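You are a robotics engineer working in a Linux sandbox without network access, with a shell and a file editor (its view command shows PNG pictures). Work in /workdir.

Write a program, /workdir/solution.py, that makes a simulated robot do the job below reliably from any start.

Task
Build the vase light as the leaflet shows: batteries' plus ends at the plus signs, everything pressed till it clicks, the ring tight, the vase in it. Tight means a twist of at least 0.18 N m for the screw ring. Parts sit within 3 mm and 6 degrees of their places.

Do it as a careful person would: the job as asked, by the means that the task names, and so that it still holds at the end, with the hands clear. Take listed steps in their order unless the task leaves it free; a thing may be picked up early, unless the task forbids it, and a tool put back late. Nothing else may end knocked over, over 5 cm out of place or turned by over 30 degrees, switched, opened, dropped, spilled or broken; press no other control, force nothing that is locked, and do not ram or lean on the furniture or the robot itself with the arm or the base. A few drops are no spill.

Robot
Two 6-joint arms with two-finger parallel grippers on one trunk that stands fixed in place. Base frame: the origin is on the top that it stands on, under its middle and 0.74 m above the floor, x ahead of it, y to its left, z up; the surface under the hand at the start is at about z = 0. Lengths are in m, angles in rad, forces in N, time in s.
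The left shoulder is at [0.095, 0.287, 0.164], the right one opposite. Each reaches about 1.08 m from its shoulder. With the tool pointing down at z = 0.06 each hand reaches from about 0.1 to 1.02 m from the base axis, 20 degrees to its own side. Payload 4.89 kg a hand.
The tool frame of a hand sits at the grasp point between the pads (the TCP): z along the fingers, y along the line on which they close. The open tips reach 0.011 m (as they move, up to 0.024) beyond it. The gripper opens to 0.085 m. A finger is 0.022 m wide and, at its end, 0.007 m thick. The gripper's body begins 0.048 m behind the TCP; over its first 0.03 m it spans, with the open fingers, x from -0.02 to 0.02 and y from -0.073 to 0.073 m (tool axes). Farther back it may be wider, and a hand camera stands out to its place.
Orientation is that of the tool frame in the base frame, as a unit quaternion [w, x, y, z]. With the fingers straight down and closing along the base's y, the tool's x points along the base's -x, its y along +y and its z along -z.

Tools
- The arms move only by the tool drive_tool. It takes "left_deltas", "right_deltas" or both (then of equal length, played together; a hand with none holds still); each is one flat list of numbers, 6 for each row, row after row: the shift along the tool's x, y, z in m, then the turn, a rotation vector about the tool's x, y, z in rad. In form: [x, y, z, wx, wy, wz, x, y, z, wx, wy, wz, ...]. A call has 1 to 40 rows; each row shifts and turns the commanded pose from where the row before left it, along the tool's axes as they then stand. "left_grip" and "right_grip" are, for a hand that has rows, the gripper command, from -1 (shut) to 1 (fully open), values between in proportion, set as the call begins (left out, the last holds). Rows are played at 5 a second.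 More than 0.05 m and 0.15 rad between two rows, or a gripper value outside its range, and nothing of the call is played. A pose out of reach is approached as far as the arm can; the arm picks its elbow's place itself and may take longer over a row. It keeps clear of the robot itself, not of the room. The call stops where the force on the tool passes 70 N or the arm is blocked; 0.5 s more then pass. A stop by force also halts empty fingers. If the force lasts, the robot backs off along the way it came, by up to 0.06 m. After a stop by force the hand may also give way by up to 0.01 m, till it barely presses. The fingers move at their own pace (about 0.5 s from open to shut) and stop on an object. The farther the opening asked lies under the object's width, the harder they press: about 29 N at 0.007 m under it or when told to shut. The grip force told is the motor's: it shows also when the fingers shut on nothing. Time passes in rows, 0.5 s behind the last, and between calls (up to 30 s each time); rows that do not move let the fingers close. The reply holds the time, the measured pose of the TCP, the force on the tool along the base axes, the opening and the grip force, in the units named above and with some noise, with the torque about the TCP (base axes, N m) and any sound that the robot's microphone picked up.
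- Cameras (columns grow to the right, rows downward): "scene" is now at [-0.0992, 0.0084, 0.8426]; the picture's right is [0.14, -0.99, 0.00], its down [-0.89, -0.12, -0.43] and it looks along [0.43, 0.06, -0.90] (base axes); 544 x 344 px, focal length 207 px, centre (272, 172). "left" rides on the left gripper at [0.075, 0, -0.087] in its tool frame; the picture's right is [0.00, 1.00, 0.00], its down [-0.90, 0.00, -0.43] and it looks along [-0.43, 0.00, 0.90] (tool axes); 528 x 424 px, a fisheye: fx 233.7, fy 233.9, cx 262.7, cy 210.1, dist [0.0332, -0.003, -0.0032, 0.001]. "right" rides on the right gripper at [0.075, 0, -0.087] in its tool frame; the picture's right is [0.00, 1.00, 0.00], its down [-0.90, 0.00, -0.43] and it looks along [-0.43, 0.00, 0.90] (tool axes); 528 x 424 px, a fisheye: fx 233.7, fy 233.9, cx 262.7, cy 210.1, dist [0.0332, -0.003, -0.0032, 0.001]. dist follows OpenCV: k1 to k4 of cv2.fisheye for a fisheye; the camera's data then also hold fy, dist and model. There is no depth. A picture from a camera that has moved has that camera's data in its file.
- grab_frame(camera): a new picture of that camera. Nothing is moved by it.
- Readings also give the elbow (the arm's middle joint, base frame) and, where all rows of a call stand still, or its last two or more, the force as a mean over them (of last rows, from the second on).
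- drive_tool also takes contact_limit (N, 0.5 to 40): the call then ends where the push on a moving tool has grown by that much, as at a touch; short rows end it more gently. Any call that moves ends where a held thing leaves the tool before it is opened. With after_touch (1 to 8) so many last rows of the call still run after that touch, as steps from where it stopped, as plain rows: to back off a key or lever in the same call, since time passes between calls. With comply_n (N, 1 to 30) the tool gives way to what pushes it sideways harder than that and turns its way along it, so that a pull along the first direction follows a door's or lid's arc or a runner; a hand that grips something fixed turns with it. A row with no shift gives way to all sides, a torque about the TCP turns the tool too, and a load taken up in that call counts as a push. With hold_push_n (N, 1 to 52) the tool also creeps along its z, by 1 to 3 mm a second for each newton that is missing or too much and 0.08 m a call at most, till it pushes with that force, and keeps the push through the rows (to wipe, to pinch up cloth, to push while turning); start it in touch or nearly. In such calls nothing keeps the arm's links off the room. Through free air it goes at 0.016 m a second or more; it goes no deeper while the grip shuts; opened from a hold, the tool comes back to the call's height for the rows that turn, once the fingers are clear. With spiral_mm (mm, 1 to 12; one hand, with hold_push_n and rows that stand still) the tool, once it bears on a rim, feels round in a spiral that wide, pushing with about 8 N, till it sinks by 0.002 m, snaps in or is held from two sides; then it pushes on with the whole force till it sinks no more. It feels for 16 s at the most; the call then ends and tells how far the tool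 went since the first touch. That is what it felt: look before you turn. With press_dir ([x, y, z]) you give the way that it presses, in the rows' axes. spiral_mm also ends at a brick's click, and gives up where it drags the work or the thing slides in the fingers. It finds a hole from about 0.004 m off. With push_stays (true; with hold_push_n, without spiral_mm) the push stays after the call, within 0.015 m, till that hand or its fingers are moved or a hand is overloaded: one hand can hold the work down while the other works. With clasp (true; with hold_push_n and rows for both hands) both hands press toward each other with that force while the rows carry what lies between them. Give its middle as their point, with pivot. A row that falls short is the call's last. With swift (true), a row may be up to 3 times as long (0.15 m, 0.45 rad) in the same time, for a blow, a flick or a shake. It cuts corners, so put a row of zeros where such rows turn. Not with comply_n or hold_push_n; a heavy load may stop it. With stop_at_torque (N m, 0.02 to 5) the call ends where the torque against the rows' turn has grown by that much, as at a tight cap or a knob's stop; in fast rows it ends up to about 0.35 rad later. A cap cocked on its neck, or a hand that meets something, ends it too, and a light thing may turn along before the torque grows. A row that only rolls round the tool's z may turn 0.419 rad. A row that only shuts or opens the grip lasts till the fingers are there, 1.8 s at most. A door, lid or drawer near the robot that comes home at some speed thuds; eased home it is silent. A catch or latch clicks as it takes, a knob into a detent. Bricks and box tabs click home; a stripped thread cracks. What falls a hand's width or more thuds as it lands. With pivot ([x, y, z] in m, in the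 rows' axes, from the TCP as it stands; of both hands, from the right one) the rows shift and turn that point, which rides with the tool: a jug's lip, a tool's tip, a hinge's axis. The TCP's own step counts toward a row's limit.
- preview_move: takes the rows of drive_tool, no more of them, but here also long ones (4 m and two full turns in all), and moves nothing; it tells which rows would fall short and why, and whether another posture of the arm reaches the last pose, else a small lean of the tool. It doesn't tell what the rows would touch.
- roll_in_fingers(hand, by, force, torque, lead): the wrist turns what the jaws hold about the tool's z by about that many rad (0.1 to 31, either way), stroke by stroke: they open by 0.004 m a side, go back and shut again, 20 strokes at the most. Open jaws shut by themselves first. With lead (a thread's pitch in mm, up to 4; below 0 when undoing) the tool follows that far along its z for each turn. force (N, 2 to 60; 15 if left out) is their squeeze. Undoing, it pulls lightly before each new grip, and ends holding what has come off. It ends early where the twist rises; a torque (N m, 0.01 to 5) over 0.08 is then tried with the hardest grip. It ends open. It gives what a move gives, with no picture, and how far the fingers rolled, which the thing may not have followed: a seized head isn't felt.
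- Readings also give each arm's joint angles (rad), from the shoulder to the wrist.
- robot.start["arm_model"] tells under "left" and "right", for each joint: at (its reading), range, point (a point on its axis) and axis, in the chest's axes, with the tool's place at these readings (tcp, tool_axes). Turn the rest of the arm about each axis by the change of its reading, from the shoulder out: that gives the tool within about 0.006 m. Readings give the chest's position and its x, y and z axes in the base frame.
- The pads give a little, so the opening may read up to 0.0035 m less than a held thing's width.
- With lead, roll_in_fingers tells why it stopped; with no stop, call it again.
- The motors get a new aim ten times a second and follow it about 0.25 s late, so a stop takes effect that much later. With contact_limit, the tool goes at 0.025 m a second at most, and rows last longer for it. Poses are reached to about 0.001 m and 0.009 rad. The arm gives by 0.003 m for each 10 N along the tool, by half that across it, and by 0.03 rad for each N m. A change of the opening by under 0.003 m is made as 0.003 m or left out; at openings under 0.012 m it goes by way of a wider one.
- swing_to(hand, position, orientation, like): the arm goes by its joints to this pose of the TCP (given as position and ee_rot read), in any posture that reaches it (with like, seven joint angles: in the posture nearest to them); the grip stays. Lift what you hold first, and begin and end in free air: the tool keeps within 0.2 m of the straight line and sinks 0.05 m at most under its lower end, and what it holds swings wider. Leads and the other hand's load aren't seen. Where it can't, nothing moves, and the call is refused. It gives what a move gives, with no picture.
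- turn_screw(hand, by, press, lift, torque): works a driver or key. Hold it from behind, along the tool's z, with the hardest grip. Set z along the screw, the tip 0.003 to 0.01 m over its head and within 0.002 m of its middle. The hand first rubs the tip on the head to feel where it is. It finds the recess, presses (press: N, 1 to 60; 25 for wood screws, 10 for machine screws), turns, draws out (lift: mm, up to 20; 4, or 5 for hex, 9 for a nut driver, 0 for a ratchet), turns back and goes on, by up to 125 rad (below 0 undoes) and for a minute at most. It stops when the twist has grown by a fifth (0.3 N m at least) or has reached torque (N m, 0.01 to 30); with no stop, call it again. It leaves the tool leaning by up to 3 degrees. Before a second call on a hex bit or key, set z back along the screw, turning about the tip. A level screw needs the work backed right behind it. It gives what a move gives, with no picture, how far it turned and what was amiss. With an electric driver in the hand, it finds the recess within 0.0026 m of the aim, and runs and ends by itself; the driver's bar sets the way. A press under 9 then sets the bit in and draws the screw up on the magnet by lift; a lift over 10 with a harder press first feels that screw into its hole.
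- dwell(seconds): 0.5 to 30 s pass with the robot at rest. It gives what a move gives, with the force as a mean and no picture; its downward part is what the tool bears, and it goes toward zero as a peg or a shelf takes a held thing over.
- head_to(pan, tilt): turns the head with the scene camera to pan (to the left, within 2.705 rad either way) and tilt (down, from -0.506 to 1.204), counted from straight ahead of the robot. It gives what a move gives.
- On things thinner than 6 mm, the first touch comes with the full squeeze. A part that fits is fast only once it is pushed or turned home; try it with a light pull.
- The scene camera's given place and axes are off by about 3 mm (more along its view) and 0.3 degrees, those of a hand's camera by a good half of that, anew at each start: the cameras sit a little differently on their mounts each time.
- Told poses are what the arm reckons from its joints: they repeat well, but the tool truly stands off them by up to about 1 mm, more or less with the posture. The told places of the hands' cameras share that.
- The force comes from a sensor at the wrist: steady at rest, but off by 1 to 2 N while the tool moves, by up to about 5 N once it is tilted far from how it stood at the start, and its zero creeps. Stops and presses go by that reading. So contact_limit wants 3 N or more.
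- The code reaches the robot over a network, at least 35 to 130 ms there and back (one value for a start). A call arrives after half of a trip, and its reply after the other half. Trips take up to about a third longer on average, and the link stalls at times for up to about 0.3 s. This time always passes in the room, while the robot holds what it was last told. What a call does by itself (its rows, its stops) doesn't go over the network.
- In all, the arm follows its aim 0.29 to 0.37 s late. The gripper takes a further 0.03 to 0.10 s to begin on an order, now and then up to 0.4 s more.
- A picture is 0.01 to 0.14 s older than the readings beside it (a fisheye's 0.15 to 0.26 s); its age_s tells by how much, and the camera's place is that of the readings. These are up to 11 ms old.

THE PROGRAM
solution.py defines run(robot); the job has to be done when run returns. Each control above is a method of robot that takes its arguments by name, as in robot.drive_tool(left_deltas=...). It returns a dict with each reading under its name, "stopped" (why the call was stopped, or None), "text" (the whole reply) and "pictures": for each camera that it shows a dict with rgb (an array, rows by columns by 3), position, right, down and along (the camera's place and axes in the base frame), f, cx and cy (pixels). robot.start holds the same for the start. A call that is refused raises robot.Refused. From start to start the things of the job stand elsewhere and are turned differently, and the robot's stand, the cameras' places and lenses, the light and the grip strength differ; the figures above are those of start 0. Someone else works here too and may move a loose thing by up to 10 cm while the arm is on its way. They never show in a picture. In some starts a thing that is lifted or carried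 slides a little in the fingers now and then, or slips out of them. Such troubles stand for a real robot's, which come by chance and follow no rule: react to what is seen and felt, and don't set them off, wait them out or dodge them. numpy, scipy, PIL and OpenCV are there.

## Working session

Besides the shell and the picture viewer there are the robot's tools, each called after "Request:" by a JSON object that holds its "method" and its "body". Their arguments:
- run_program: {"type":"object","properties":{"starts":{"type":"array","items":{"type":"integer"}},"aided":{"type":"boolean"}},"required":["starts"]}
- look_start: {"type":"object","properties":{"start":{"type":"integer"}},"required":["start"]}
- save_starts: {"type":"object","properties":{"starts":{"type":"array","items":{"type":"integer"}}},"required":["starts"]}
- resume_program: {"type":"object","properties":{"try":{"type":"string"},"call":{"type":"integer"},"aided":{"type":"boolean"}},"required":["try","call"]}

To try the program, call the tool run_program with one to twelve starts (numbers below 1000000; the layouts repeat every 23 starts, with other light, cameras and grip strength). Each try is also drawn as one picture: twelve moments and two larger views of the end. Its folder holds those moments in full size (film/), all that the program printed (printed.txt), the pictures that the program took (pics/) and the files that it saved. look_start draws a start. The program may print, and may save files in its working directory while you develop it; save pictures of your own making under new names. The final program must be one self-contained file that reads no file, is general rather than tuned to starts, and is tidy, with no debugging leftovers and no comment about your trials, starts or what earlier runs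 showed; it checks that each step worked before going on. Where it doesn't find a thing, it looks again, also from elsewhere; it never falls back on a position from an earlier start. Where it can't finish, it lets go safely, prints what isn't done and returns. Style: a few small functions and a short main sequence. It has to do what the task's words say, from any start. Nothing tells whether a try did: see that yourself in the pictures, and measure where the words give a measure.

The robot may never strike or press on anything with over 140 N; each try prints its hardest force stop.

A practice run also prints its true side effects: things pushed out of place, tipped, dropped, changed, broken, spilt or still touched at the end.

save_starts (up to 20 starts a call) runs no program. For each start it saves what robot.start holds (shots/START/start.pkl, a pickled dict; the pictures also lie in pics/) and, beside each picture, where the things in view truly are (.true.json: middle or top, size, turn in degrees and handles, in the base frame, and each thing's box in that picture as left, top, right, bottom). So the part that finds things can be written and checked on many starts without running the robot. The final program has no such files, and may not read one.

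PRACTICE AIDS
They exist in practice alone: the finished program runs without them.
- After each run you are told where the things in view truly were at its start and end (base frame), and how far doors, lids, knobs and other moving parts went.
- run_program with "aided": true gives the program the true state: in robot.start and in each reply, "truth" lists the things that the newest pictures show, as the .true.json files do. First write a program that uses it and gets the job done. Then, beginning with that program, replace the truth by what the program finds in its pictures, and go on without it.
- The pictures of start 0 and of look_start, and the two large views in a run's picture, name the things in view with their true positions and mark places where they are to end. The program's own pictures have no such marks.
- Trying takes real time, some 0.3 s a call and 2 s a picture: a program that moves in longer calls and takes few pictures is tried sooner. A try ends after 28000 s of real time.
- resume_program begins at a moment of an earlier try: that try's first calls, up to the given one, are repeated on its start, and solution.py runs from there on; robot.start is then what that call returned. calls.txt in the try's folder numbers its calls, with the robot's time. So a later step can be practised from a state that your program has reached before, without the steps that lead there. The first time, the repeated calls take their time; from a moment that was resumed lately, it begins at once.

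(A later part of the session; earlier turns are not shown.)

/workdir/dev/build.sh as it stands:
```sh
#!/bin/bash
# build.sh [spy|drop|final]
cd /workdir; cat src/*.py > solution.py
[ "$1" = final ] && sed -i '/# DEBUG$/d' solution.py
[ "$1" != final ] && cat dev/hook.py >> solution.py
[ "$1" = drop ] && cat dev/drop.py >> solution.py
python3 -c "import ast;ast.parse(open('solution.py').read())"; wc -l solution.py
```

```bash
cd /workdir; cat src/d_see.py; cat dev/hook.py dev/drop.py dev/sum.sh dev/lg.sh dev/pv.py
```

```text
# ---------------------------------------------------------------------------- how things look

# The middle and the spread of each colour, as logarithms of brightness, red/green and green/blue over the table's.
COLOURS = {"wood": ((-0.1, 0.0, 0.0), (0.3, 0.035, 0.05)),
           "walnut": ((-0.6, 0.06, -0.11), (0.35, 0.05, 0.055)),
           "grey": ((-0.5, -0.17, -0.29), (0.7, 0.06, 0.08)),
           "slate": ((-0.9, -0.17, -0.31), (0.3, 0.05, 0.07)),
           "white": ((0.35, -0.15, -0.27), (0.25, 0.04, 0.06)),
           "cream": ((0.25, -0.11, -0.17), (0.18, 0.03, 0.045)),
           "yellow": ((0.34, 0.01, 0.8), (0.2, 0.06, 0.35)),
           "brass": ((-0.35, 0.12, 0.85), (0.5, 0.07, 0.32)),
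           "orange": ((-0.08, 0.43, 0.62), (0.25, 0.13, 0.42)),
           "green": ((-0.3, -0.85, -0.05), (0.5, 0.25, 0.15))}


def slab(length, width, corner, *heights, at=(0, 0)):
    """Points round a rectangle with rounded corners, at each of the heights."""
    angles = (np.arange(48) + 0.5) * np.pi / 24
    ways = np.c_[np.cos(angles), np.sin(angles)]
    outline = corner * ways + np.sign(ways) * [length / 2 - corner, width / 2 - corner] + at
    return np.vstack([np.insert(outline, 2, z, axis=1) for z in heights])


def lathe(*profile, at=(0, 0)):
    """Points on a round body, given by pairs of radius and height."""
    return np.vstack([slab(2 * radius, 2 * radius, radius, z, at=at) for radius, z in profile])


def block_solid(foot, size, corner, margin=0.0):
    return transformed(foot, slab(size[0] + margin, size[1] + margin, corner, *np.linspace(-margin, size[2], 5)))


def rod(start, end):
    """The upper half of a stretch of a battery."""
    points = transformed(pose(z=0.007, pitch=np.pi / 2), lathe((0.0069, start), (0.0069, end)))
    return points[points[:, 2] > 0.0045]


VASE_BODY = lathe((0.0222, 0.016), (0.0262, 0.028), (0.0282, 0.04), (0.0277, 0.048), (0.0245, 0.06), (0.0186, 0.075), (0.012, 0.099))
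# A shape is a list of convex solids, each with its colour if it has a sure one.
SHAPES = {
    "plinth": [("walnut", slab(0.1992, 0.1096, 0.008, 0.0, 0.029)),
               ("grey", slab(0.08, 0.0537, 0, 0.029, at=BAY)),
               (None, lathe((0.0229, 0.029), (0.0229, 0.0402), at=COLLAR)),
               (None, lathe((0.0172, 0.0402), at=COLLAR))],
    "battery": [("green", rod(-0.0244, 0.0085)), ("white", rod(0.0085, 0.0228))],
    "cover": [("slate", slab(0.0854, 0.0608, 0.004, 0.0052))],
    "puck": [("white", lathe((0.0158, 0.021))), ("yellow", lathe((0.0067, 0.0228)))],
    "cap": [("white", lathe((0.0204, 0.0), (0.0204, 0.014)))],
    "ring": [("brass", lathe((0.0272, 0.0), (0.0272, 0.0316))), (None, lathe((0.0134, 0.0225)))],
    "knob": [("cream", lathe((0.0109, 0.0), (0.0108, 0.0119), (0.0086, 0.0148)))],
    "vase": [("orange", VASE_BODY)],
    "toppled-vase": [("orange", transformed(LIES, VASE_BODY))],
}
OPEN_FINGERS = [np.vstack([slab(0.0198, 0.0068, 0, -0.0261, 0.0098, at=(0, side * 0.0453)),
                           [[0.0099, side * 0.0535, z] for z in (-0.0261, -0.0037)]]) for side in (-1, 1)]
BALL = lathe(*[(np.cos(angle), np.sin(angle)) for angle in np.linspace(-1.4, 1.4, 9)])[::3]


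def gripper_solids(opening):
    return [slab(0.044, 0.2, 0, -0.06, -0.047)] + [slab(0.025, 0.15, 0, -0.05, 0.024, at=(0, side * (opening / 2 + 0.0745)))
                                                   for side in (-1, 1)]


def shapes_of(part, fitted=()):
    """The solids of a part, and those of each part fitted on it."""
    return [[transformed(place, points) for _, points in SHAPES[each.kind]]
            for each, place in [(part, pose())] + [(other, pose(*other.seat)) for other in fitted if other.kind != "battery"]]


@cache
def marks_of(part):
    """For each of a part's colours, points that show it from above; the last ones lie on the table round it."""
    solids = SHAPES[part.kind]
    height = solids[0][1][:, 2].max()
    margin = 0.004 + 0.35 * height
    spots = RANDOM.uniform(-1, 1, (30000, 2)) * (np.array(part.size[:2]) / 2 + 2 * margin)
    inside = np.array([-(np.insert(spots, 2, 1, axis=1) @ ConvexHull(points[:, :2]).equations.T).max(1) for _, points in solids])
    marks = [(colour, spots[(inside[k] > 0.002) & (inside[k + 1:] < -0.003).all(0)], np.percentile(points[:, 2], 75))
             for k, (colour, points) in enumerate(solids) if colour]
    marks.append(("wood", spots[abs(inside.max(0) + margin) < 0.001], height / 2))
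    return [(colour, np.insert(chosen[:40], 2, z, axis=1)) for colour, chosen, z in marks]


# ---------------------------------------------------------------------------- pictures

CELL = 0.005
TABLE_GRID = np.stack(np.meshgrid(np.arange(-0.5, 1.1, CELL), np.arange(-1.0, 1.3, CELL), [0.0], indexing="ij"), -1)[:, :, 0]


def blurred(image, sigma):
    return cv2.GaussianBlur(image.astype(np.float32), (0, 0), sigma)


def told_camera(shot):
    return frame(shot["position"], Rotation.from_matrix(np.array([shot[k] for k in ("right", "down", "along")]).T).as_matrix())


class Picture:
    """One picture, with the camera's pose and a mask of the pixels that none of the screening solids covers."""

    def __init__(self, shot, camera, screens=()):
        self.shot, self.camera = shot, camera
        self.rgb = blurred(shot["rgb"], 0.7)
        rows, columns = np.indices(self.rgb.shape[:2])
        self.open = np.float32(np.hypot(columns - shot["cx"], rows - shot["cy"]) < (255 if "dist" in shot else np.inf))
        for points in screens:
            self.hide(self.open, points)

    def pixels(self, points):
        x, y, z = np.moveaxis(transformed(inv(self.camera), points), -1, 0)
        shot = self.shot
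        if "dist" in shot:
            angle = np.minimum(np.arctan2(np.hypot(x, y), z), 1.7)
            scale = angle * np.polyval([*shot["dist"][::-1], 1], angle ** 2) / (np.hypot(x, y) + 1e-12)
        else:
            scale = 1 / np.maximum(z, 0.01)
        return np.stack([shot["cx"] + shot["f"] * x * scale, shot["cy"] + shot.get("fy", shot["f"]) * y * scale], -1) - 0.5

    def sample(self, image, points):
        """The image's values where these points (rows by columns by 3) appear; 0 outside of it."""
        return cv2.remap(image, self.pixels(points).astype(np.float32), None, cv2.INTER_LINEAR)

    def outline(self, points):
        """Points on a convex solid, a few pixels apart, that make its outline in this picture."""
        sights = points - self.camera[:3, 3]
        middle = (sights / norm(sights, axis=1)[:, None]).mean(0)
        flat = sights @ np.linalg.svd(middle[None])[2][1:].T / np.maximum(sights @ middle, 1e-4)[:, None]
        hull = cv2.convexHull(np.float32(flat), returnPoints=False)[:, 0]
        corners = points[np.append(hull, hull[0])]
        along = np.append(0, np.cumsum(norm(np.diff(self.pixels(corners), axis=0), axis=1)))
        stops = np.linspace(0, along[-1], int(np.clip(along[-1] / 3, 16, 300)), endpoint=False)
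        return np.stack([np.interp(stops, along, axis) for axis in corners.T], -1)

    def hide(self, mask, points):
        points = points[transformed(inv(self.camera), points)[:, 2] > 0.01]
        if len(points) > 8:
            cv2.fillPoly(mask, [np.int32(np.round(self.pixels(self.outline(points)).clip(-5000, 5000)))], 0)

    @cached_property
    def shows(self):
        """For each colour, how well each pixel agrees with it; light and cast are taken from the bare table nearby."""
        red, green, blue = np.log(blurred(self.shot["rgb"], 1.0) + 4).transpose(2, 0, 1)
        colour = np.dstack([(red + green) / 2, red - green, green - blue])
        nearby = norm(TABLE_GRID - self.camera[:3, 3] * [1, 1, 0], axis=2) < 0.2 + 0.6 * self.camera[2, 3]
        below = self.sample(colour, TABLE_GRID)[nearby & (self.sample(self.open, TABLE_GRID) == 1)]
        warm = below[below[:, 1:].sum(1) > np.percentile(below[:, 1:].sum(1), 80) - 0.15]
        local = typical = np.median(warm[warm[:, 0] > np.percentile(warm[:, 0], 70) - 0.4], axis=0)
        for spread in ([0.6, 0.1, 0.13], [0.35, 0.08, 0.11]):
            wood = (norm((colour - local) / spread, axis=2) < 1) * self.open
            small = cv2.resize(np.dstack([colour, self.open]) * wood[..., None], None, fx=0.125, fy=0.125, interpolation=cv2.INTER_AREA)
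            small = blurred(small, 2.5) + 0.05 * blurred(small, 8) + 1e-4 * np.append(typical, 1)
            local = cv2.resize(small[..., :3] / small[..., 3:], wood.shape[::-1])
        return {name: np.float32(1 / (1 + (norm((colour - local - middle) / spread, axis=2) / 2) ** 6))
                for name, (middle, spread) in COLOURS.items()}

    def map_of(self, colour, height=0.0):
        return self.sample(self.shows[colour] * self.open, TABLE_GRID + height * UP)

    def likeness(self, marks, places):
        """How well the picture agrees with the marks at each of these poses, from 0 to 1; what is hidden counts half."""
        scores = []
        for colour, points in marks:
            image = np.dstack([self.shows[colour] * self.open, self.open])
            shown, free = np.vstack([self.sample(image, transformed(some, points)).mean(1)
                                     for some in np.array_split(places, len(places) // 20000 + 1)]).T
            scores.append((shown + 0.04) / (free + 0.08))
        return np.prod(scores, 0) ** (1 / len(marks))

    def in_view(self, part, place):
        """The share of the part's marks that are open to view, if the camera looks down on it."""
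        marks = transformed(place, np.vstack([points for _, points in marks_at(part, place[2, 3])]))
        return self.sample(self.open, marks[None]).mean() * (apart(place, self.camera) < self.camera[2, 3])

    def centred(self, colour, points, place, steps):
        """The pose, one of the steps away, at which the solid's outline best fences in its colour."""
        image = self.shows[colour] * self.open
        rim = transformed(inv(place), self.outline(transformed(place, points)))
        outward = 0.003 * (rim - points.mean(0)) / norm(rim - points.mean(0), axis=1)[:, None]
        inner, outer = (self.sample(image, transformed(place @ steps, ring)).mean(1) for ring in (rim - outward, rim + outward))
        return place @ steps[np.argmax(inner - outer > (inner - outer).max() - 0.01)]

    def edges_near(self, points, free, reach):
        """For a solid's outline where it is free: rows of its point, the edge's pixel, normal and steepness."""
        ring = self.outline(points)
        at = self.pixels(ring)
        normals = (np.roll(at, 1, 0) - np.roll(at, -1, 0))[:, ::-1] * [1, -1]
        normals /= norm(normals, axis=1)[:, None] + 1e-9
        offsets = np.arange(-reach, reach + 0.1, 0.2)
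        across = (at[:, None] + offsets[:, None] * normals[:, None]).T[::-1]
        profile = np.stack([map_coordinates(self.rgb[..., c], across, prefilter=False) for c in range(3)], -1)
        slope = np.gradient(profile, offsets, axis=0)
        change = np.dstack([np.cross(profile, slope) / norm(profile.mean(0) + 1, axis=1)[:, None], 0.2 * slope])
        steep = norm(np.roll(change, 1, 1) + change + np.roll(change, -1, 1), axis=2)   # hue counts, shading hardly
        best = offsets[np.argmax(steep * np.exp(-0.1 * (offsets[:, None] / reach) ** 2), 0)]
        at_foot = ring[:, 2] < points[:, 2].min() + 0.1 * np.ptp(points[:, 2]) - 1e-4   # where its shadow blurs the edge
        rows = np.c_[ring, at + best[:, None] * normals, normals, steep.max(0) * (abs(best) < reach - 0.1)]
        return rows[~at_foot & map_coordinates(free, across, order=0).all(0)]

    def match_edges(self, shapes, place, reach):
        """The same for shapes at this pose, of which the later ones hide the earlier ones."""
        free, found = self.open.copy(), []
        for shape in reversed(shapes):
            found += [self.edges_near(transformed(place, points), free, reach) for points in shape]
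            self.hide(free, transformed(place, np.vstack(shape)))
        return np.vstack(found)

    def fit(self, shapes, place, give):
        """Steps the pose, each way by about give, till the outlines lie on edges; also gives the share that then does."""
        ways = np.diag(give)[np.array(give) > 0]
        values, unit = np.zeros(len(ways)), np.eye(len(ways))
        for reach in (7, 4, 2):
            matched_at = stepped(place, values @ ways)
            edges = self.match_edges(shapes, matched_at, reach)
            is_edge = edges[:, 7] > 2

            def misses(values):
                points = transformed(stepped(place, values @ ways) @ inv(matched_at), edges[:, :3])
                return ((self.pixels(points) - edges[:, 3:5]) * edges[:, 5:7]).sum(1)

            slopes = np.array([misses(values + 0.01 * one) - misses(values) for one in unit]) / 0.01
            for _ in range(5):
                miss = misses(values)
                weighted = slopes * is_edge / (1 + (4 * miss / reach) ** 2)
                values = values - np.linalg.solve(weighted @ slopes.T + unit, weighted @ miss + values)
        return stepped(place, values @ ways), (is_edge & (abs(misses(values)) < 1)).sum() / max(len(edges), 12)


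@cache
def nudges(turn):
    """Small steps on the table, the smallest first."""
    shifts = np.linspace(-0.012, 0.012, 11)
    grid = sorted(product(shifts, shifts, np.unique(np.linspace(-turn, turn, 7))), key=lambda step: norm(np.multiply(step, [1, 1, 0.05])))
    return np.array([pose(x, y, yaw=yaw) for x, y, yaw in grid])


def candidates(spots, turns):
    return (frame(spots, np.tile(np.eye(3), (len(spots), 1, 1)))[:, None] @ turns).reshape(-1, 4, 4)


def marks_at(part, height):
    return marks_of(part)[:-1] if height > ON_PLINTH else marks_of(part)


def find_part(picture, part, guess, fitted=()):
    """How sure the picture is, from 0 to 1, that the part stands near the guess, and its pose there."""
    shapes, marks = shapes_of(part, fitted), marks_at(part, guess[2, 3])
    raised, turn = guess[2, 3] > ON_PLINTH, 0 if part.is_round else 0.12
    finds = []
    for place in (guess.copy(), picture.centred(*SHAPES[part.kind][0], guess, nudges(turn))):
        if part.kind == "battery" and not raised:  # in its holder, or on the table
            height = picture.fit(shapes, place, [0.004, 0.004, 0.004, 0, 0, turn])[0][2, 3]
            place[2, 3] = IN_HOLDER * (height > IN_HOLDER / 2)
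        place, support = picture.fit(shapes, place, [0.004, 0.004, 0.003 * raised, 0, 0, turn])
        finds.append((support * picture.likeness(marks, place[None])[0], place))
    return max(finds, key=lambda find: find[0])


def best_guess(picture, part, height, taken):
    """Where at this height under the camera, outside of the taken blocks, the part's colours show best; or None."""
    marks = marks_at(part, height)
    shown = blurred(picture.map_of(marks[0][0], height + marks[0][1][0, 2]), 0.2 * part.size[1] / CELL) > 0.25
    ground = blurred(picture.map_of("walnut" if height > ON_PLINTH else "wood", height), 0.6 * part.size[0] / CELL) > 0.2
    steeply = norm(TABLE_GRID[..., :2] - picture.camera[:2, 3], axis=2) < 0.9 * picture.camera[2, 3]
    stride = 1 if part.size[0] < 0.06 else 2
    spots = TABLE_GRID[::stride, ::stride][(shown & ground & steeply)[::stride, ::stride]] + height * UP
    spots = spots[gap_to_blocks(np.insert(spots + 0.005 * UP, 3, 0, axis=1)[:, None], taken) > 0.003]
    if len(spots):
        tries = candidates(spots, spins(1 if part.is_round else 36))
        scores = picture.likeness(marks, tries)
        if scores.max() > 0.5:
            return tries[scores.argmax()]
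    return None


def find_load(picture, part, tool, held):
    """The pose of a held part in the tool's frame, now that it may have slid down or, if it is the vase, tipped."""
    shapes = [[transformed(held, points) for points in shapes_of(part)[0]]]
    slides = np.arange(part.grip_at[2], part.size[2] + FINGERTIPS - 0.004, 0.005) - held[2, 3]
    fits = [picture.fit(shapes, tool @ pose(z=z), [0.0005, 0, 0.004, 0.04 * (part == VASE), 0, 0]) for z in slides]
    moved, support = max(fits, key=lambda fit: fit[1] - 0.1 * (abs(step_between(tool, fit[0])[2]) > 0.0025))
    step = step_between(tool, moved)
    return stepped(pose(), step * (abs(step) > [1, 1, 0.0025, 0.012, 1, 1]) * (support > 0.58)) @ held


def find_table(picture):
    """The pose of the table's far left corner; x points away from the robot, y to the left."""
    wood = np.uint8(picture.map_of("wood") > 0.5)
    wood = cv2.morphologyEx(cv2.medianBlur(wood, 3), cv2.MORPH_OPEN, np.ones((9, 9), np.uint8))
    _, labels, stats, _ = cv2.connectedComponentsWithStats(wood)
    points = TABLE_GRID[(stats[labels, cv2.CC_STAT_AREA] > 800) & (wood > 0)][::5, :2]
    if len(points) < 1000:
        raise Trouble("the table is not seen")
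    yaws = np.radians(np.arange(-70, 70, 0.5))
    yaw = yaws[np.argmin([np.ptp(points @ [np.cos(yaw), np.sin(yaw)]) for yaw in yaws])]
    return pose(yaw=yaw) @ pose(*(points @ pose(yaw=yaw)[:2, :2]).max(0))


def find_leaflet(picture, table):
    """The pose of the middle of the leaflet's foot, x pointing to its back."""
    def on_sheet(across, up):
        return transformed(LEAFLET_LEAN, np.array([[0, y, z] for y in across for z in up]))

    along = np.linspace(-0.2, 0.2, 30)
    marks = [("white", on_sheet(along, [0.01])), ("white", on_sheet([-0.203, 0.203], np.linspace(0.01, 0.2, 12))),
             ("wood", on_sheet(along, [-0.015])), ("wood", on_sheet([-0.226, 0.226], np.linspace(-0.01, 0.06, 8)))]
    at_foot = (blurred(picture.map_of("white"), 3) > 0.15) & (blurred(picture.map_of("wood"), 3) > 0.2)
    turns = np.array([frame([0, 0, 0], table[:3, :3]) @ pose(yaw=yaw) for yaw in np.linspace(-0.5, 0.5, 21)])
    tries = candidates(TABLE_GRID[::2, ::2][at_foot[::2, ::2]], turns)
    scores = picture.likeness(marks, tries)
    if scores.max() < 0.5:
        raise Trouble("the leaflet is not seen")
    return tries[scores.argmax()]


def find_mount(shot, told):
    """The camera's true pose in the tool's frame, from where the open fingers show; also the share of them that does."""
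    picture = Picture(shot, np.eye(4))
    fingers = [transformed(inv(told), points) for points in OPEN_FINGERS]
    fits = [picture.fit([fingers], pose(0, y, z), [0.001, 0.001, 0.002, 0.002, 0.002, 0.002])
            for y, z in [(0, 0), (-0.002, 0), (0.002, 0), (0, -0.003), (0, 0.003)]]
    step, support = max(fits, key=lambda fit: fit[1])
    return told @ inv(step), support

# ---- practice only: a log of all calls and the pictures with their truth
import pickle as _pk, sys as _sys, time as _time
_LOG=open('log.txt','w',buffering=1); _print=print
def print(*a):
    _print(*a,file=_LOG); s=' '.join(map(str,a))
    if (': ' in s and not s.startswith(('#',' '))) or s.startswith(('slid','NO CL','cpu','not seen')): _print(s[:120])
def _true(t):
    k=t['name'].split()[-1]; yaw=np.radians(t['yaw'])+(np.pi/2 if k=='battery' else 0)
    return pose(*t['centre'][:2],t['centre'][2]-0.007 if k=='battery' else max(0,t['foot_top_z'][0]),yaw)
_notice0=Room.notice
def _notice(self,picture,wanted=None):
    before=dict(self.places); seen=_notice0(self,picture,wanted); out=[]
    for p in seen:
        ts=[_true(t) for t in self.robot.truth if t['name'].split()[-1]==p.kind]; P=self.places[p]; s=p.kind[:3]
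        if p not in before: s+='+NEW'+str(P[:3,3].round(3))
        elif apart(P,before[p])>.012: s+='+MOVED'+str(P[:3,3].round(3))
        if ts:
            e=step_between(min(ts,key=lambda t:apart(t,P)),P); s+='(%.1f %.1f%s)'%(e[0]*1000,e[1]*1000,'' if p.is_round else ' %.1fd'%np.degrees(e[5]))+('!WRONG' if norm(e[:2])>.012 else '')
        out.append(s)
    print('      seen',*out)
    if wanted and wanted not in seen: print('not seen',wanted.name)
    return seen
Room.notice=_notice
_look0=Arm.look
def _look(self):
    h=self.held; p=_look0(self)
    if self.load and norm(h-self.held)>1e-4: print('      slid by',round((self.held[2,3]-h[2,3])*1000,1),round((self.held[1,3]-h[1,3])*1000) or '')
    return p
Arm.look=_look
class _Spy:
    def __init__(s,r): s._r=r; s.start=r.start; s.Refused=r.Refused; s.truth=r.start.get('truth') or []; s.n=0; s.last={k:v for k,v in r.start.items() if k!='pictures'}; s.seen={}
    def __getattr__(s,name):
        def call(**kw):
            f=_sys._getframe(1); who=[]; room=None; part=None
            while f and len(who)<12:
                who.append(f.f_code.co_name); o=f.f_locals.get('self')
                if isinstance(o,Room): room=o
                if isinstance(o,Arm): room=o.room
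                if part is None and isinstance(f.f_locals.get('part'),Part): part=f.f_locals['part'].name
                f=f.f_back
            who=[w for w in who if w not in('_follow','works','is_there','<genexpr>','drive','follow','run_route','look','_look','locate','_core_run','run','fit','fit_once','<module>','_run_code','_run_module_as_main')][:3]
            r=getattr(s._r,name)(**kw); s.n+=1
            if name=='grab_frame':
                s.truth=r.get('truth') or []; c=kw['camera']
                _pk.dump(dict(pic=r['pictures'][c],truth=s.truth,pose=s.last,who=who,part=part,camera=c,n=s.n,
                    arms={a.hand:dict(aim=a.aim,opening=a.opening,load=a.load and a.load.name,held=a.held,mount=a.mount) for a in room.arms},table=room.table,leaflet=room.leaflet,
                    places={p.name:v for p,v in room.places.items()},last_seen={p.name:v for p,v in room.last_seen.items()},fitted=[p.name for p in room.fitted]),open(f'p{s.n:03d}.pkl','wb'))
                print(f'#{s.n} pic {c} {part} {who}')
                for t in s.truth:
                    k=t['name']; cur=(t['centre'],t['yaw'],t['tilt'])
                    if k!='battery' and k in s.seen and k.split()[-1] in [p.kind for p in STEPS+[PLINTH]] and norm(np.subtract(cur[0],s.seen[k][0]))>0.0025 and not any(a.load and a.load.kind==k.split()[-1] for a in room.arms): print('      moved',k,s.seen[k],'->',cur)
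                    s.seen[k]=cur
                    for a in room.arms:
                        if a.load and a.load.kind==k.split()[-1] and norm(np.subtract(t['centre'],a.tool[:3,3]))<0.08:
                            print('      in hand',k,(transformed(inv(a.tool),np.array([t['centre']]))[0]*1000).round(1),'tilt',t['tilt'],'size',t['size'],t['foot_top_z'])
            else:
                s.last={k:v for k,v in r.items() if k!='pictures'}; h='left' if 'left_deltas' in kw else 'right'
                ex=[l for l in r['text'].split('\n') if not l.startswith(('t:','left_','right_','chest','head','left joints','right joints'))]
                print(f"#{s.n} t{r['t']:.0f} {h[0]} {'<'.join(who)} n{len(kw.get(h+'_deltas',[]))//6}",r[h+'_position'],'F',r[h+'_contact_force'],'w',r[h+'_gripper_width'],r[h+'_grasp_force'],*[e[:150] for e in ex])
            return r
        return call
_core_run=run
def run(robot):
    t=_time.process_time(); _core_run(_Spy(robot)); print('cpu',round(_time.process_time()-t,1))

# ---- practice only: lets things fall on purpose, to try the recovery
_follow0=Arm.follow; _R=[]; _when={}
def _follow(self,poses,opening=None):
    if not _R:
        _R.append(np.random.default_rng(int(np.asarray(self.robot.start['pictures']['scene']['rgb'])[:50].sum())))
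        for p in STEPS:
            if _R[0].random()<dict(battery=.45,vase=.75).get(p.kind,.25): _when[p]=_R[0].choice([0,1,1,1,2,3],p=[.35,.15,.15,.15,.15,.05])
        print('# drops',{p.name:int(k) for p,k in _when.items()})
    if self.load in _when:
        _when[self.load]-=1
        if _when[self.load]<0:
            del _when[self.load]; k=_R[0].integers(len(poses)//2,len(poses)) if len(poses)<7 else _R[0].integers(1,len(poses)); w=self.opening
            self.drive(poses[:k]); print('DROP: ',self.load.name,self.aim[:3,3].round(2))
            self.drive(poses[k:k+4],min(w+.012,.085),rest=1); self.drive(opening=0.0,rest=1); self.opening=w; self.check_grip()
    return _follow0(self,poses,opening)
Arm.follow=_follow
#!/bin/bash
# sum.sh run : per start, the touches and what was amiss
for d in /workdir/runs/$1_*; do echo -n "${d##*/}: "; grep -E "touch \[|pressed \[|fingertips|slid by|WRONG|MOVED|^not seen|^[a-zA-Z ]*: " $d/log.txt | python3 -c "
import sys,re
o=[]
for l in sys.stdin:
    l=l.strip(); m=re.match(r'(.*) (touch|pressed) \[(.*)\] (\w+)',l)
    if m: o.append((m[1].split()[-1][:3]+':' if m[2]=='touch' else '>')+m[3].split()[-1]+('' if m[4]=='True' else '!'))
    elif l.startswith('seen'): o+=[re.sub(r'\[.*?\]','',x) for x in re.findall(r'\w+(?:\+\w+\[.*?\])?(?:\(.*?\))?(?:!WRONG)?',l) if 'WRONG' in x or 'MOVED' in x]
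    else: o.append('<'+l.replace('slid by ','s')[:70]+'>')
print(' '.join(o).replace(' >','>')[:${2:-600}])"; done
#!/bin/bash
# lg.sh run from to
awk -v a=$2 -v b=$3 '/^#[0-9]+ /{n=substr($1,2)+0} n>=a&&n<=b' /workdir/runs/*$1/log.txt | sed 's/; the commanded pose.*//; s/^ *//; s/, /,/g' | cut -c1-${4:-175}
# pv.py run n... : pictures with the open mask, known places and what find gives
from data import *
import lib
def rebuild(d):
    room=Room(None); room.table,room.leaflet=d['table'],d['leaflet']; room.places={PARTS[k]:v for k,v in d['places'].items()}; room.fitted=[PARTS[k] for k in d['fitted']]
    room.last_seen={PARTS[k]:v for k,v in d.get('last_seen',{}).items()}
    class R:
        def grab_frame(s,camera): return dict(pictures={camera:d['pic']})
    for h,a in d['arms'].items():
        arm=Arm.__new__(Arm); arm.__dict__.update(a); arm.robot,arm.hand,arm.room,arm.reading=R(),h,room,d['pose']; arm.load=PARTS.get(a['load']); arm.mount_support=9; arm.told_mount=a['mount']; room.arms.append(arm)
    arm=[a for a in room.arms if a.hand==d['camera']][0]
    return room,arm
if __name__=='__main__':
    ims=[]
    for a in sys.argv[1:]:
        if not a.isdigit(): run_=glob.glob(f'/workdir/runs/*{a}')[-1]; continue
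        d=load(f'{run_}/p{int(a):03d}.pkl'); room,arm=rebuild(d); P=arm.look(); im=gam(P.shot['rgb'])[:,:,::-1].copy()
        cv2.drawContours(im,cv2.findContours(np.uint8(P.open),cv2.RETR_LIST,cv2.CHAIN_APPROX_SIMPLE)[0],-1,(255,128,0),1); txt=[]
        for p,pl in list(room.places.items()):
            v=P.in_view(p,pl)
            if v>.05:
                s,f=room.find(P,p,pl); txt.append(f'{p.kind[:3]} v{v:.2f} s{s:.2f} l{P.likeness(marks_at(p,f[2,3]),f[None])[0]:.2f}')
                for r in P.match_edges(shapes_of(p,room.fitted if p==PLINTH else ()),f,2): cv2.circle(im,tuple(np.int32(P.pixels(r[None,:3])[0].round())),1,(0,0,255) if r[7]>2 else (255,0,255),-1)
        print(a,txt,[p.kind for p in room.notice(P)]); cv2.putText(im,a,(5,20),0,.6,(0,255,255),2); ims.append(im)
    sheet('/tmp/a.png',ims,min(3,len(ims)))
```

```bash
cd /workdir; cp -r src src_v3; bash dev/build.sh final; grep -n "DEBUG\|truth" solution.py | head
```

```text
1340 solution.py
```

Request:
{"method": "run_program", "body": {"starts": [300,301,302,303,304,305,306,307,308,309,310,311], "aided": false}}

```text
start 300: the program ran to its end; ended at 378 s after 212 calls; force stops 0; side effects: none; picture: runs/027_start300/film.png
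truly, at the start (base frame, m): walnut plinth middle [0.231, -0.169, 0.021], turned -40.0 degrees; diffuser cap middle [0.407, -0.24, 0.008], turned -170.0 degrees; orange bud vase middle [0.471, -0.402, 0.058], turned -171.0 degrees; battery middle [0.047, 0.104, 0.015], turned -54.0 degrees; battery middle [0.073, 0.069, 0.015], turned -54.0 degrees; battery cover middle [0.044, -0.232, 0.01], turned -5.0 degrees; lamp puck middle [0.379, -0.161, 0.012], turned -82.0 degrees; screw ring middle [0.277, -0.471, 0.016], turned -165.0 degrees; dimmer knob middle [0.189, 0.034, 0.009], turned 0.0 degrees; leaflet middle [0.505, 0.012, 0.133], turned -37.0 degrees; corner post middle [0.601, -0.552, 0.054], turned -45.0 degrees; dome nut middle [0.543, -0.602, 0.009], turned -45.0 degrees; corner post middle [0.636, -0.587, 0.054], turned -45.0 degrees; dome nut middle [0.582, -0.641, 0.009], turned -45.0 degrees; corner post middle [0.672, -0.622, 0.054], turned -45.0 degrees; post holder middle [0.654, -0.605, 0.012], turned -45.0 degrees
truly, at the end (base frame, m): walnut plinth middle [0.23, -0.169, 0.021], turned -40.0 degrees; diffuser cap middle [0.285, -0.199, 0.05], turned 179.0 degrees; orange bud vase middle [0.285, -0.2, 0.118], turned 164.0 degrees; battery cover middle [0.198, -0.126, 0.037], turned -40.0 degrees; lamp puck middle [0.286, -0.199, 0.041], turned -121.0 degrees; screw ring middle [0.286, -0.199, 0.052], turned 162.0 degrees; dimmer knob middle [0.217, -0.204, 0.039], turned -24.0 degrees; leaflet middle [0.505, 0.012, 0.133], turned -37.0 degrees
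The vase went into the ring, but the last picture does not show it there.

start 301: the program ran to its end; ended at 476 s after 245 calls; force stops 0; side effects: none; picture: runs/027_start301/film.png
truly, at the start (base frame, m): walnut plinth middle [0.179, -0.071, 0.021], turned -161.0 degrees; diffuser cap middle [0.162, -0.364, 0.008], turned 15.0 degrees; orange bud vase middle [0.355, -0.116, 0.058], turned -180.0 degrees; battery middle [0.214, 0.216, 0.015], turned -82.0 degrees; battery middle [0.22, 0.172, 0.015], turned -82.0 degrees; battery cover middle [0.326, 0.136, 0.01], turned 167.0 degrees; lamp puck middle [0.33, -0.3, 0.012], turned -126.0 degrees; screw ring middle [0.314, -0.369, 0.016], turned -177.0 degrees; dimmer knob middle [0.078, 0.289, 0.009], turned 45.0 degrees; leaflet middle [0.559, -0.285, 0.133], turned -78.0 degrees
truly, at the end (base frame, m): walnut plinth middle [0.178, -0.071, 0.021], turned -162.0 degrees; diffuser cap middle [0.122, -0.102, 0.05], turned 80.0 degrees; orange bud vase middle [0.123, -0.102, 0.118], turned -176.0 degrees; battery cover middle [0.231, -0.066, 0.037], turned -162.0 degrees; screw ring middle [0.122, -0.102, 0.052], turned -33.0 degrees; dimmer knob middle [0.155, -0.04, 0.039], turned -42.0 degrees; cell holder middle [0.217, 0.195, 0.006], turned -82.0 degrees
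The vase went into the ring, but the last picture does not show it there.

start 302: the program ran to its end; ended at 398 s after 218 calls; force stops 0; side effects: none; picture: runs/027_start302/film.png
truly, at the start (base frame, m): walnut plinth middle [0.5, 0.378, 0.021], turned 144.0 degrees; diffuser cap middle [0.405, 0.142, 0.008], turned 142.0 degrees; orange bud vase middle [0.213, 0.16, 0.058], turned 147.0 degrees; battery middle [0.581, 0.548, 0.015], turned -116.0 degrees; battery middle [0.562, 0.508, 0.015], turned -116.0 degrees; battery cover middle [0.32, 0.469, 0.01], turned 126.0 degrees; lamp puck middle [0.313, 0.256, 0.012], turned 126.0 degrees; screw ring middle [0.116, 0.076, 0.016], turned 75.0 degrees; dimmer knob middle [0.404, 0.559, 0.009], turned -18.0 degrees; leaflet middle [0.484, -0.04, 0.133], turned -146.0 degrees; cell holder middle [0.572, 0.529, 0.006], turned -116.0 degrees
truly, at the end (base frame, m): walnut plinth middle [0.5, 0.378, 0.021], turned 144.0 degrees; diffuser cap middle [0.443, 0.405, 0.05], turned -149.0 degrees; orange bud vase middle [0.442, 0.405, 0.118], turned 171.0 degrees; battery cover middle [0.535, 0.338, 0.037], turned -36.0 degrees; screw ring middle [0.442, 0.405, 0.052], turned -29.0 degrees; dimmer knob middle [0.511, 0.414, 0.039], turned -56.0 degrees; cell holder middle [0.572, 0.529, 0.006], turned -116.0 degrees; leaflet middle [0.484, -0.04, 0.133], turned -146.0 degrees; corner post middle [-0.057, -0.106, 0.054], turned -135.0 degrees; corner post middle [-0.092, -0.141, 0.054], turned -135.0 degrees
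The vase went into the ring, but the last picture does not show it there.

start 303: the program ran to its end; ended at 454 s after 257 calls; force stops 0; side effects: none; picture: runs/027_start303/film.png
truly, at the start (base frame, m): walnut plinth middle [0.248, -0.095, 0.021], turned -21.0 degrees; diffuser cap middle [0.414, -0.172, 0.008], turned 26.0 degrees; orange bud vase middle [0.393, -0.352, 0.058], turned 9.0 degrees; battery middle [0.217, 0.249, 0.015], turned -97.0 degrees; battery middle [0.212, 0.205, 0.015], turned -97.0 degrees; battery cover middle [0.2, 0.428, 0.01], turned -87.0 degrees; lamp puck middle [0.211, 0.053, 0.012], turned -147.0 degrees; screw ring middle [0.05, -0.129, 0.016], turned -169.0 degrees; dimmer knob middle [0.325, 0.402, 0.009], turned -62.0 degrees; leaflet middle [0.634, -0.122, 0.133], turned -99.0 degrees; cell holder middle [0.215, 0.228, 0.006], turned -97.0 degrees
truly, at the end (base frame, m): walnut plinth middle [0.247, -0.095, 0.021], turned -22.0 degrees; diffuser cap middle [0.309, -0.107, 0.05], turned 49.0 degrees; orange bud vase middle [0.308, -0.107, 0.118], turned 5.0 degrees; battery cover middle [0.203, -0.064, 0.037], turned -22.0 degrees; lamp puck middle [0.309, -0.107, 0.041], turned -172.0 degrees; screw ring middle [0.309, -0.107, 0.052], turned -68.0 degrees; dimmer knob middle [0.244, -0.133, 0.039], turned -40.0 degrees; leaflet middle [0.634, -0.122, 0.133], turned -99.0 degrees
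first battery: the first battery is not in the fingers
first battery: it is not home
screw ring: the screw ring is not in the fingers
The vase went into the ring, but the last picture does not show it there.

start 304: the program ran to its end; ended at 619 s after 351 calls; force stops 0; side effects: none; picture: runs/027_start304/film.png
truly, at the start (base frame, m): walnut plinth middle [0.325, 0.311, 0.021], turned -51.0 degrees; diffuser cap middle [0.316, 0.124, 0.008], turned 101.0 degrees; orange bud vase middle [0.207, -0.108, 0.058], turned 54.0 degrees; battery middle [0.429, 0.559, 0.015], turned -110.0 degrees; battery middle [0.414, 0.517, 0.015], turned -110.0 degrees; battery cover middle [0.242, 0.606, 0.01], turned -4.0 degrees; lamp puck middle [0.114, 0.215, 0.012], turned 172.0 degrees; screw ring middle [0.128, 0.014, 0.016], turned -178.0 degrees; dimmer knob middle [0.277, 0.493, 0.009], turned -161.0 degrees; leaflet middle [0.612, 0.182, 0.133], turned -77.0 degrees; corner post middle [0.285, -0.265, 0.054], turned -90.0 degrees
truly, at the end (base frame, m): walnut plinth middle [0.325, 0.31, 0.021], turned -52.0 degrees; diffuser cap middle [0.373, 0.269, 0.05], turned 124.0 degrees; orange bud vase middle [0.373, 0.269, 0.118], turned 177.0 degrees; battery cover middle [0.302, 0.358, 0.037], turned -52.0 degrees; screw ring middle [0.373, 0.269, 0.052], turned -133.0 degrees; dimmer knob middle [0.304, 0.278, 0.039], turned 128.0 degrees; leaflet middle [0.612, 0.182, 0.133], turned -77.0 degrees; cell holder middle [0.422, 0.539, 0.006], turned -110.0 degrees
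first battery: the first battery is not in the fingers
first battery: the first battery is not in the fingers
first battery: the first battery is not in the fingers
first battery: the first battery is not in the fingers
first battery: the first battery is not in the fingers
first battery: the first battery is not in the fingers
first battery: the first battery is not in the fingers
first battery: the first battery is not in the fingers
battery cover: the battery cover is not in the fingers
The vase went into the ring, but the last picture does not show it there.

start 305: the program ran to its end; ended at 618 s after 324 calls; force stops 0; side effects: none; picture: runs/027_start305/film.png
truly, at the start (base frame, m): walnut plinth middle [0.23, 0.377, 0.021], turned -138.0 degrees; diffuser cap middle [0.058, 0.299, 0.008], turned 121.0 degrees; orange bud vase middle [0.212, 0.018, 0.058], turned -68.0 degrees; battery middle [0.308, 0.66, 0.015], turned -75.0 degrees; battery middle [0.319, 0.617, 0.015], turned -75.0 degrees; battery cover middle [0.112, 0.628, 0.01], turned 14.0 degrees; lamp puck middle [0.244, 0.195, 0.012], turned -107.0 degrees; screw ring middle [0.086, 0.145, 0.016], turned 63.0 degrees; dimmer knob middle [0.171, 0.772, 0.009], turned -83.0 degrees; lantern roof middle [0.41, -0.27, 0.028], turned -90.0 degrees; corner post middle [0.285, -0.265, 0.054], turned -90.0 degrees; corner post middle [0.285, -0.315, 0.054], turned -90.0 degrees; corner post middle [0.285, -0.215, 0.054], turned -90.0 degrees; corner post middle [0.285, -0.165, 0.054], turned -90.0 degrees; cell holder middle [0.313, 0.64, 0.006], turned -75.0 degrees
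truly, at the end (base frame, m): walnut plinth middle [0.268, 0.356, 0.021], turned -138.0 degrees; orange bud vase middle [0.23, 0.305, 0.118], turned -56.0 degrees; battery cover middle [0.314, 0.382, 0.037], turned -138.0 degrees; screw ring middle [0.229, 0.305, 0.052], turned 80.0 degrees; dimmer knob middle [0.235, 0.375, 0.039], turned 2.0 degrees
diffuser cap: the diffuser cap does not go in
The vase went into the ring, but the last picture does not show it there.

start 306: the program ran to its end; ended at 796 s after 401 calls; force stops 0; side effects: none; picture: runs/027_start306/film.png
truly, at the start (base frame, m): walnut plinth middle [0.284, 0.398, 0.021], turned -58.0 degrees; diffuser cap middle [0.414, 0.176, 0.008], turned 105.0 degrees; orange bud vase middle [0.119, -0.05, 0.058], turned -54.0 degrees; battery middle [0.616, 0.537, 0.015], turned -129.0 degrees; battery middle [0.588, 0.503, 0.015], turned -129.0 degrees; battery cover middle [0.531, 0.331, 0.01], turned -31.0 degrees; lamp puck middle [0.276, 0.043, 0.012], turned 179.0 degrees; screw ring middle [0.112, 0.067, 0.016], turned -85.0 degrees; dimmer knob middle [0.41, 0.495, 0.009], turned 143.0 degrees; leaflet middle [0.506, 0.034, 0.133], turned -128.0 degrees; cell holder middle [0.603, 0.521, 0.006], turned -129.0 degrees
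truly, at the end (base frame, m): walnut plinth middle [0.272, 0.348, 0.021], turned -60.0 degrees; orange bud vase middle [0.314, 0.301, 0.118], turned -56.0 degrees; battery cover middle [0.256, 0.399, 0.037], turned 121.0 degrees; screw ring middle [0.314, 0.301, 0.052], turned -77.0 degrees; dimmer knob middle [0.247, 0.319, 0.039], turned 165.0 degrees; leaflet middle [0.506, 0.034, 0.133], turned -128.0 degrees
second battery: the second battery is not in the fingers
second battery: the second battery is not in the fingers
second battery: it is not home
battery cover: the battery cover is not in the fingers
battery cover: there is no free place for the battery cover
battery cover: there is no free place for the battery cover
battery cover: there is no free place for the battery cover
The vase went into the ring, but the last picture does not show it there.

start 307: the program ran to its end; ended at 1350 s after 790 calls; force stops 0; side effects: none; picture: runs/027_start307/film.png
truly, at the start (base frame, m): walnut plinth middle [0.192, -0.048, 0.021], turned 95.0 degrees; diffuser cap middle [0.298, -0.245, 0.008], turned -106.0 degrees; orange bud vase middle [0.3, -0.402, 0.058], turned -179.0 degrees; battery middle [0.336, 0.256, 0.015], turned -93.0 degrees; battery middle [0.334, 0.212, 0.015], turned -93.0 degrees; battery cover middle [0.221, 0.172, 0.01], turned -110.0 degrees; lamp puck middle [0.126, -0.232, 0.012], turned -93.0 degrees; screw ring middle [0.05, -0.172, 0.016], turned -112.0 degrees; dimmer knob middle [0.265, 0.34, 0.009], turned 165.0 degrees; leaflet middle [0.624, -0.115, 0.133], turned -98.0 degrees; cell holder middle [0.335, 0.235, 0.006], turned -93.0 degrees
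truly, at the end (base frame, m): walnut plinth middle [0.197, 0.011, 0.021], turned 56.0 degrees; diffuser cap middle [0.222, 0.068, 0.05], turned -80.0 degrees; orange bud vase middle [0.222, 0.069, 0.118], turned 56.0 degrees; battery cover middle [0.158, -0.026, 0.037], turned 56.0 degrees; screw ring middle [0.222, 0.069, 0.052], turned 37.0 degrees; dimmer knob middle [0.234, 0.001, 0.039], turned -36.0 degrees; cell holder middle [0.335, 0.235, 0.006], turned -93.0 degrees
first battery: the first battery is not in the fingers
first battery: the first battery could not be picked up
first battery: the fingers don't get down beside the plinth
first battery: the first battery is not in the fingers
battery cover: the battery cover is not in the fingers
battery cover: the plinth is nowhere to be seen
battery cover: the plinth is nowhere to be seen
battery cover: the plinth is nowhere to be seen
battery cover: the plinth is nowhere to be seen
dimmer knob: the dimmer knob is not in the fingers
vase: the vase does not go in
The vase went into the ring, but the last picture does not show it there.

start 308: the program ran to its end; ended at 429 s after 230 calls; force stops 0; side effects: none; picture: runs/027_start308/film.png
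truly, at the start (base frame, m): walnut plinth middle [0.36, 0.372, 0.021], turned 112.0 degrees; diffuser cap middle [0.263, 0.148, 0.008], turned -89.0 degrees; orange bud vase middle [0.107, 0.117, 0.058], turned 28.0 degrees; battery middle [0.562, 0.536, 0.015], turned -112.0 degrees; battery middle [0.546, 0.496, 0.015], turned -112.0 degrees; battery cover middle [0.291, 0.622, 0.01], turned -86.0 degrees; lamp puck middle [0.135, 0.264, 0.012], turned -41.0 degrees; screw ring middle [0.026, 0.252, 0.016], turned 161.0 degrees; dimmer knob middle [0.494, 0.424, 0.009], turned -66.0 degrees; leaflet middle [0.503, -0.033, 0.133], turned -140.0 degrees; cell holder middle [0.554, 0.517, 0.006], turned -112.0 degrees
truly, at the end (base frame, m): walnut plinth middle [0.362, 0.373, 0.021], turned 113.0 degrees; diffuser cap middle [0.327, 0.426, 0.05], turned -66.0 degrees; orange bud vase middle [0.327, 0.425, 0.118], turned 126.0 degrees; battery cover middle [0.371, 0.32, 0.037], turned 112.0 degrees; screw ring middle [0.327, 0.425, 0.052], turned -139.0 degrees; dimmer knob middle [0.39, 0.398, 0.039], turned -94.0 degrees; leaflet middle [0.503, -0.033, 0.133], turned -140.0 degrees; cell holder middle [0.554, 0.517, 0.006], turned -112.0 degrees
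The vase went into the ring, but the last picture does not show it there.

start 309: the program ran to its end; ended at 487 s after 261 calls; force stops 0; side effects: none; picture: runs/027_start309/film.png
truly, at the start (base frame, m): walnut plinth middle [0.397, 0.303, 0.021], turned 16.0 degrees; diffuser cap middle [0.194, 0.365, 0.008], turned -25.0 degrees; orange bud vase middle [0.282, 0.136, 0.058], turned -24.0 degrees; battery middle [0.618, 0.396, 0.015], turned -144.0 degrees; battery middle [0.582, 0.37, 0.015], turned -144.0 degrees; battery cover middle [0.612, 0.56, 0.01], turned 152.0 degrees; lamp puck middle [0.031, 0.125, 0.012], turned 8.0 degrees; screw ring middle [0.089, 0.273, 0.016], turned -88.0 degrees; dimmer knob middle [0.301, 0.503, 0.009], turned -23.0 degrees; leaflet middle [0.525, -0.01, 0.133], turned -132.0 degrees
truly, at the end (base frame, m): walnut plinth middle [0.396, 0.304, 0.021], turned 15.0 degrees; diffuser cap middle [0.453, 0.332, 0.049], turned 5.0 degrees; orange bud vase middle [0.452, 0.332, 0.118], turned 37.0 degrees; battery cover middle [0.343, 0.301, 0.037], turned 16.0 degrees; screw ring middle [0.453, 0.332, 0.052], turned -23.0 degrees; dimmer knob middle [0.417, 0.272, 0.039], turned -134.0 degrees; leaflet middle [0.525, -0.01, 0.133], turned -132.0 degrees; cell holder middle [0.601, 0.384, 0.006], turned -144.0 degrees
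The vase went into the ring, but the last picture does not show it there.

start 310: the program ran to its end; ended at 494 s after 266 calls; force stops 0; side effects: none; picture: runs/027_start310/film.png
truly, at the start (base frame, m): walnut plinth middle [0.183, -0.095, 0.021], turned 29.0 degrees; diffuser cap middle [0.353, -0.071, 0.008], turned 121.0 degrees; orange bud vase middle [0.356, -0.31, 0.058], turned 142.0 degrees; battery middle [0.357, 0.225, 0.015], turned -86.0 degrees; battery middle [0.36, 0.181, 0.015], turned -86.0 degrees; battery cover middle [0.196, 0.269, 0.01], turned -11.0 degrees; lamp puck middle [0.413, -0.187, 0.012], turned -125.0 degrees; screw ring middle [0.245, -0.477, 0.016], turned -128.0 degrees; dimmer knob middle [0.461, 0.063, 0.009], turned -80.0 degrees; leaflet middle [0.605, -0.226, 0.133], turned -91.0 degrees; cell holder middle [0.358, 0.204, 0.006], turned -86.0 degrees; corner post middle [0.285, -0.665, 0.054], turned -90.0 degrees; lantern roof middle [0.41, -0.77, 0.028], turned -90.0 degrees; corner post middle [0.285, -0.715, 0.054], turned -90.0 degrees
truly, at the end (base frame, m): walnut plinth middle [0.293, -0.067, 0.021], turned 158.0 degrees; orange bud vase middle [0.231, -0.055, 0.118], turned 150.0 degrees; battery cover middle [0.337, -0.098, 0.037], turned 158.0 degrees; screw ring middle [0.231, -0.055, 0.052], turned -104.0 degrees; dimmer knob middle [0.296, -0.029, 0.039], turned -83.0 degrees; cell holder middle [0.358, 0.204, 0.006], turned -86.0 degrees
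battery cover: the battery cover is not in the fingers
screw ring: the screw ring is not in the fingers
The vase went into the ring, but the last picture does not show it there.

start 311: the program ran to its end; ended at 468 s after 257 calls; force stops 0; side effects: none; picture: runs/027_start311/film.png
truly, at the start (base frame, m): walnut plinth middle [0.23, -0.274, 0.021], turned -4.0 degrees; diffuser cap middle [0.287, -0.483, 0.008], turned 149.0 degrees; orange bud vase middle [0.411, -0.393, 0.058], turned 126.0 degrees; battery middle [0.069, 0.192, 0.015], turned -37.0 degrees; battery middle [0.104, 0.165, 0.015], turned -37.0 degrees; battery cover middle [0.163, -0.047, 0.01], turned -120.0 degrees; lamp puck middle [0.452, -0.241, 0.012], turned 20.0 degrees; screw ring middle [0.441, -0.484, 0.016], turned 127.0 degrees; dimmer knob middle [0.082, -0.173, 0.009], turned -163.0 degrees; leaflet middle [0.538, -0.012, 0.133], turned -38.0 degrees; corner post middle [0.601, -0.552, 0.054], turned -45.0 degrees; corner post middle [0.636, -0.587, 0.054], turned -45.0 degrees; dome nut middle [0.543, -0.602, 0.009], turned -45.0 degrees; dome nut middle [0.582, -0.641, 0.009], turned -45.0 degrees; corner post middle [0.672, -0.622, 0.054], turned -45.0 degrees; post holder middle [0.654, -0.605, 0.012], turned -45.0 degrees
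truly, at the end (base frame, m): walnut plinth middle [0.229, -0.273, 0.021], turned -5.0 degrees; diffuser cap middle [0.293, -0.267, 0.049], turned 174.0 degrees; orange bud vase middle [0.292, -0.267, 0.118], turned -179.0 degrees; battery cover middle [0.179, -0.256, 0.037], turned 175.0 degrees; screw ring middle [0.292, -0.267, 0.052], turned 136.0 degrees; dimmer knob middle [0.238, -0.31, 0.039], turned -168.0 degrees; leaflet middle [0.538, -0.012, 0.133], turned -38.0 degrees
The vase went into the ring, but the last picture does not show it there.
```

```bash
cd /workdir/runs/027_start304; ls; ls pics | wc -l; cut -c1-260 calls.txt | sed -n 1,70p
```

```text
calls.txt
film
film.png
pics
printed.txt
solution.py
140
1 1.9 s drive_tool
2 3.6 s drive_tool
3 3.7 s grab_frame
4 7.7 s drive_tool
5 7.8 s grab_frame
6 11.8 s drive_tool
7 13.6 s drive_tool
8 13.7 s grab_frame
9 21.6 s drive_tool
10 21.6 s grab_frame
11 23.6 s drive_tool
12 23.7 s grab_frame
13 25.4 s drive_tool
14 26.8 s drive_tool
15 28.1 s drive_tool
16 29.4 s drive_tool
17 32.6 s drive_tool
18 34.4 s drive_tool
19 36.3 s drive_tool
20 45.2 s drive_tool
21 47.0 s drive_tool
22 50.3 s drive_tool
23 51.4 s drive_tool
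24 52.6 s drive_tool
25 54.5 s drive_tool
26 57.6 s drive_tool
27 61.0 s drive_tool
28 61.2 s grab_frame
29 63.1 s drive_tool
30 63.1 s grab_frame
31 64.9 s drive_tool
32 66.2 s drive_tool
33 67.7 s drive_tool
34 70.8 s drive_tool
35 71.9 s drive_tool
36 73.4 s drive_tool
37 74.7 s drive_tool
38 77.4 s drive_tool
39 77.4 s grab_frame
40 80.2 s drive_tool
41 80.3 s grab_frame
42 82.2 s drive_tool
43 82.2 s grab_frame
44 83.9 s drive_tool
45 85.3 s drive_tool
46 86.6 s drive_tool
47 88.0 s drive_tool
48 91.1 s drive_tool
49 92.2 s drive_tool
50 94.4 s drive_tool
51 96.8 s drive_tool
52 96.9 s grab_frame
53 99.6 s drive_tool
54 99.7 s grab_frame
55 101.6 s drive_tool
56 101.7 s grab_frame
57 103.2 s drive_tool
58 104.5 s drive_tool
59 105.9 s drive_tool
60 107.2 s drive_tool
61 110.3 s drive_tool
62 111.5 s drive_tool
63 113.0 s drive_tool
64 114.3 s drive_tool
65 117.7 s drive_tool
66 117.8 s grab_frame
67 121.3 s drive_tool
68 121.4 s grab_frame
69 123.3 s drive_tool
70 123.4 s grab_frame
```

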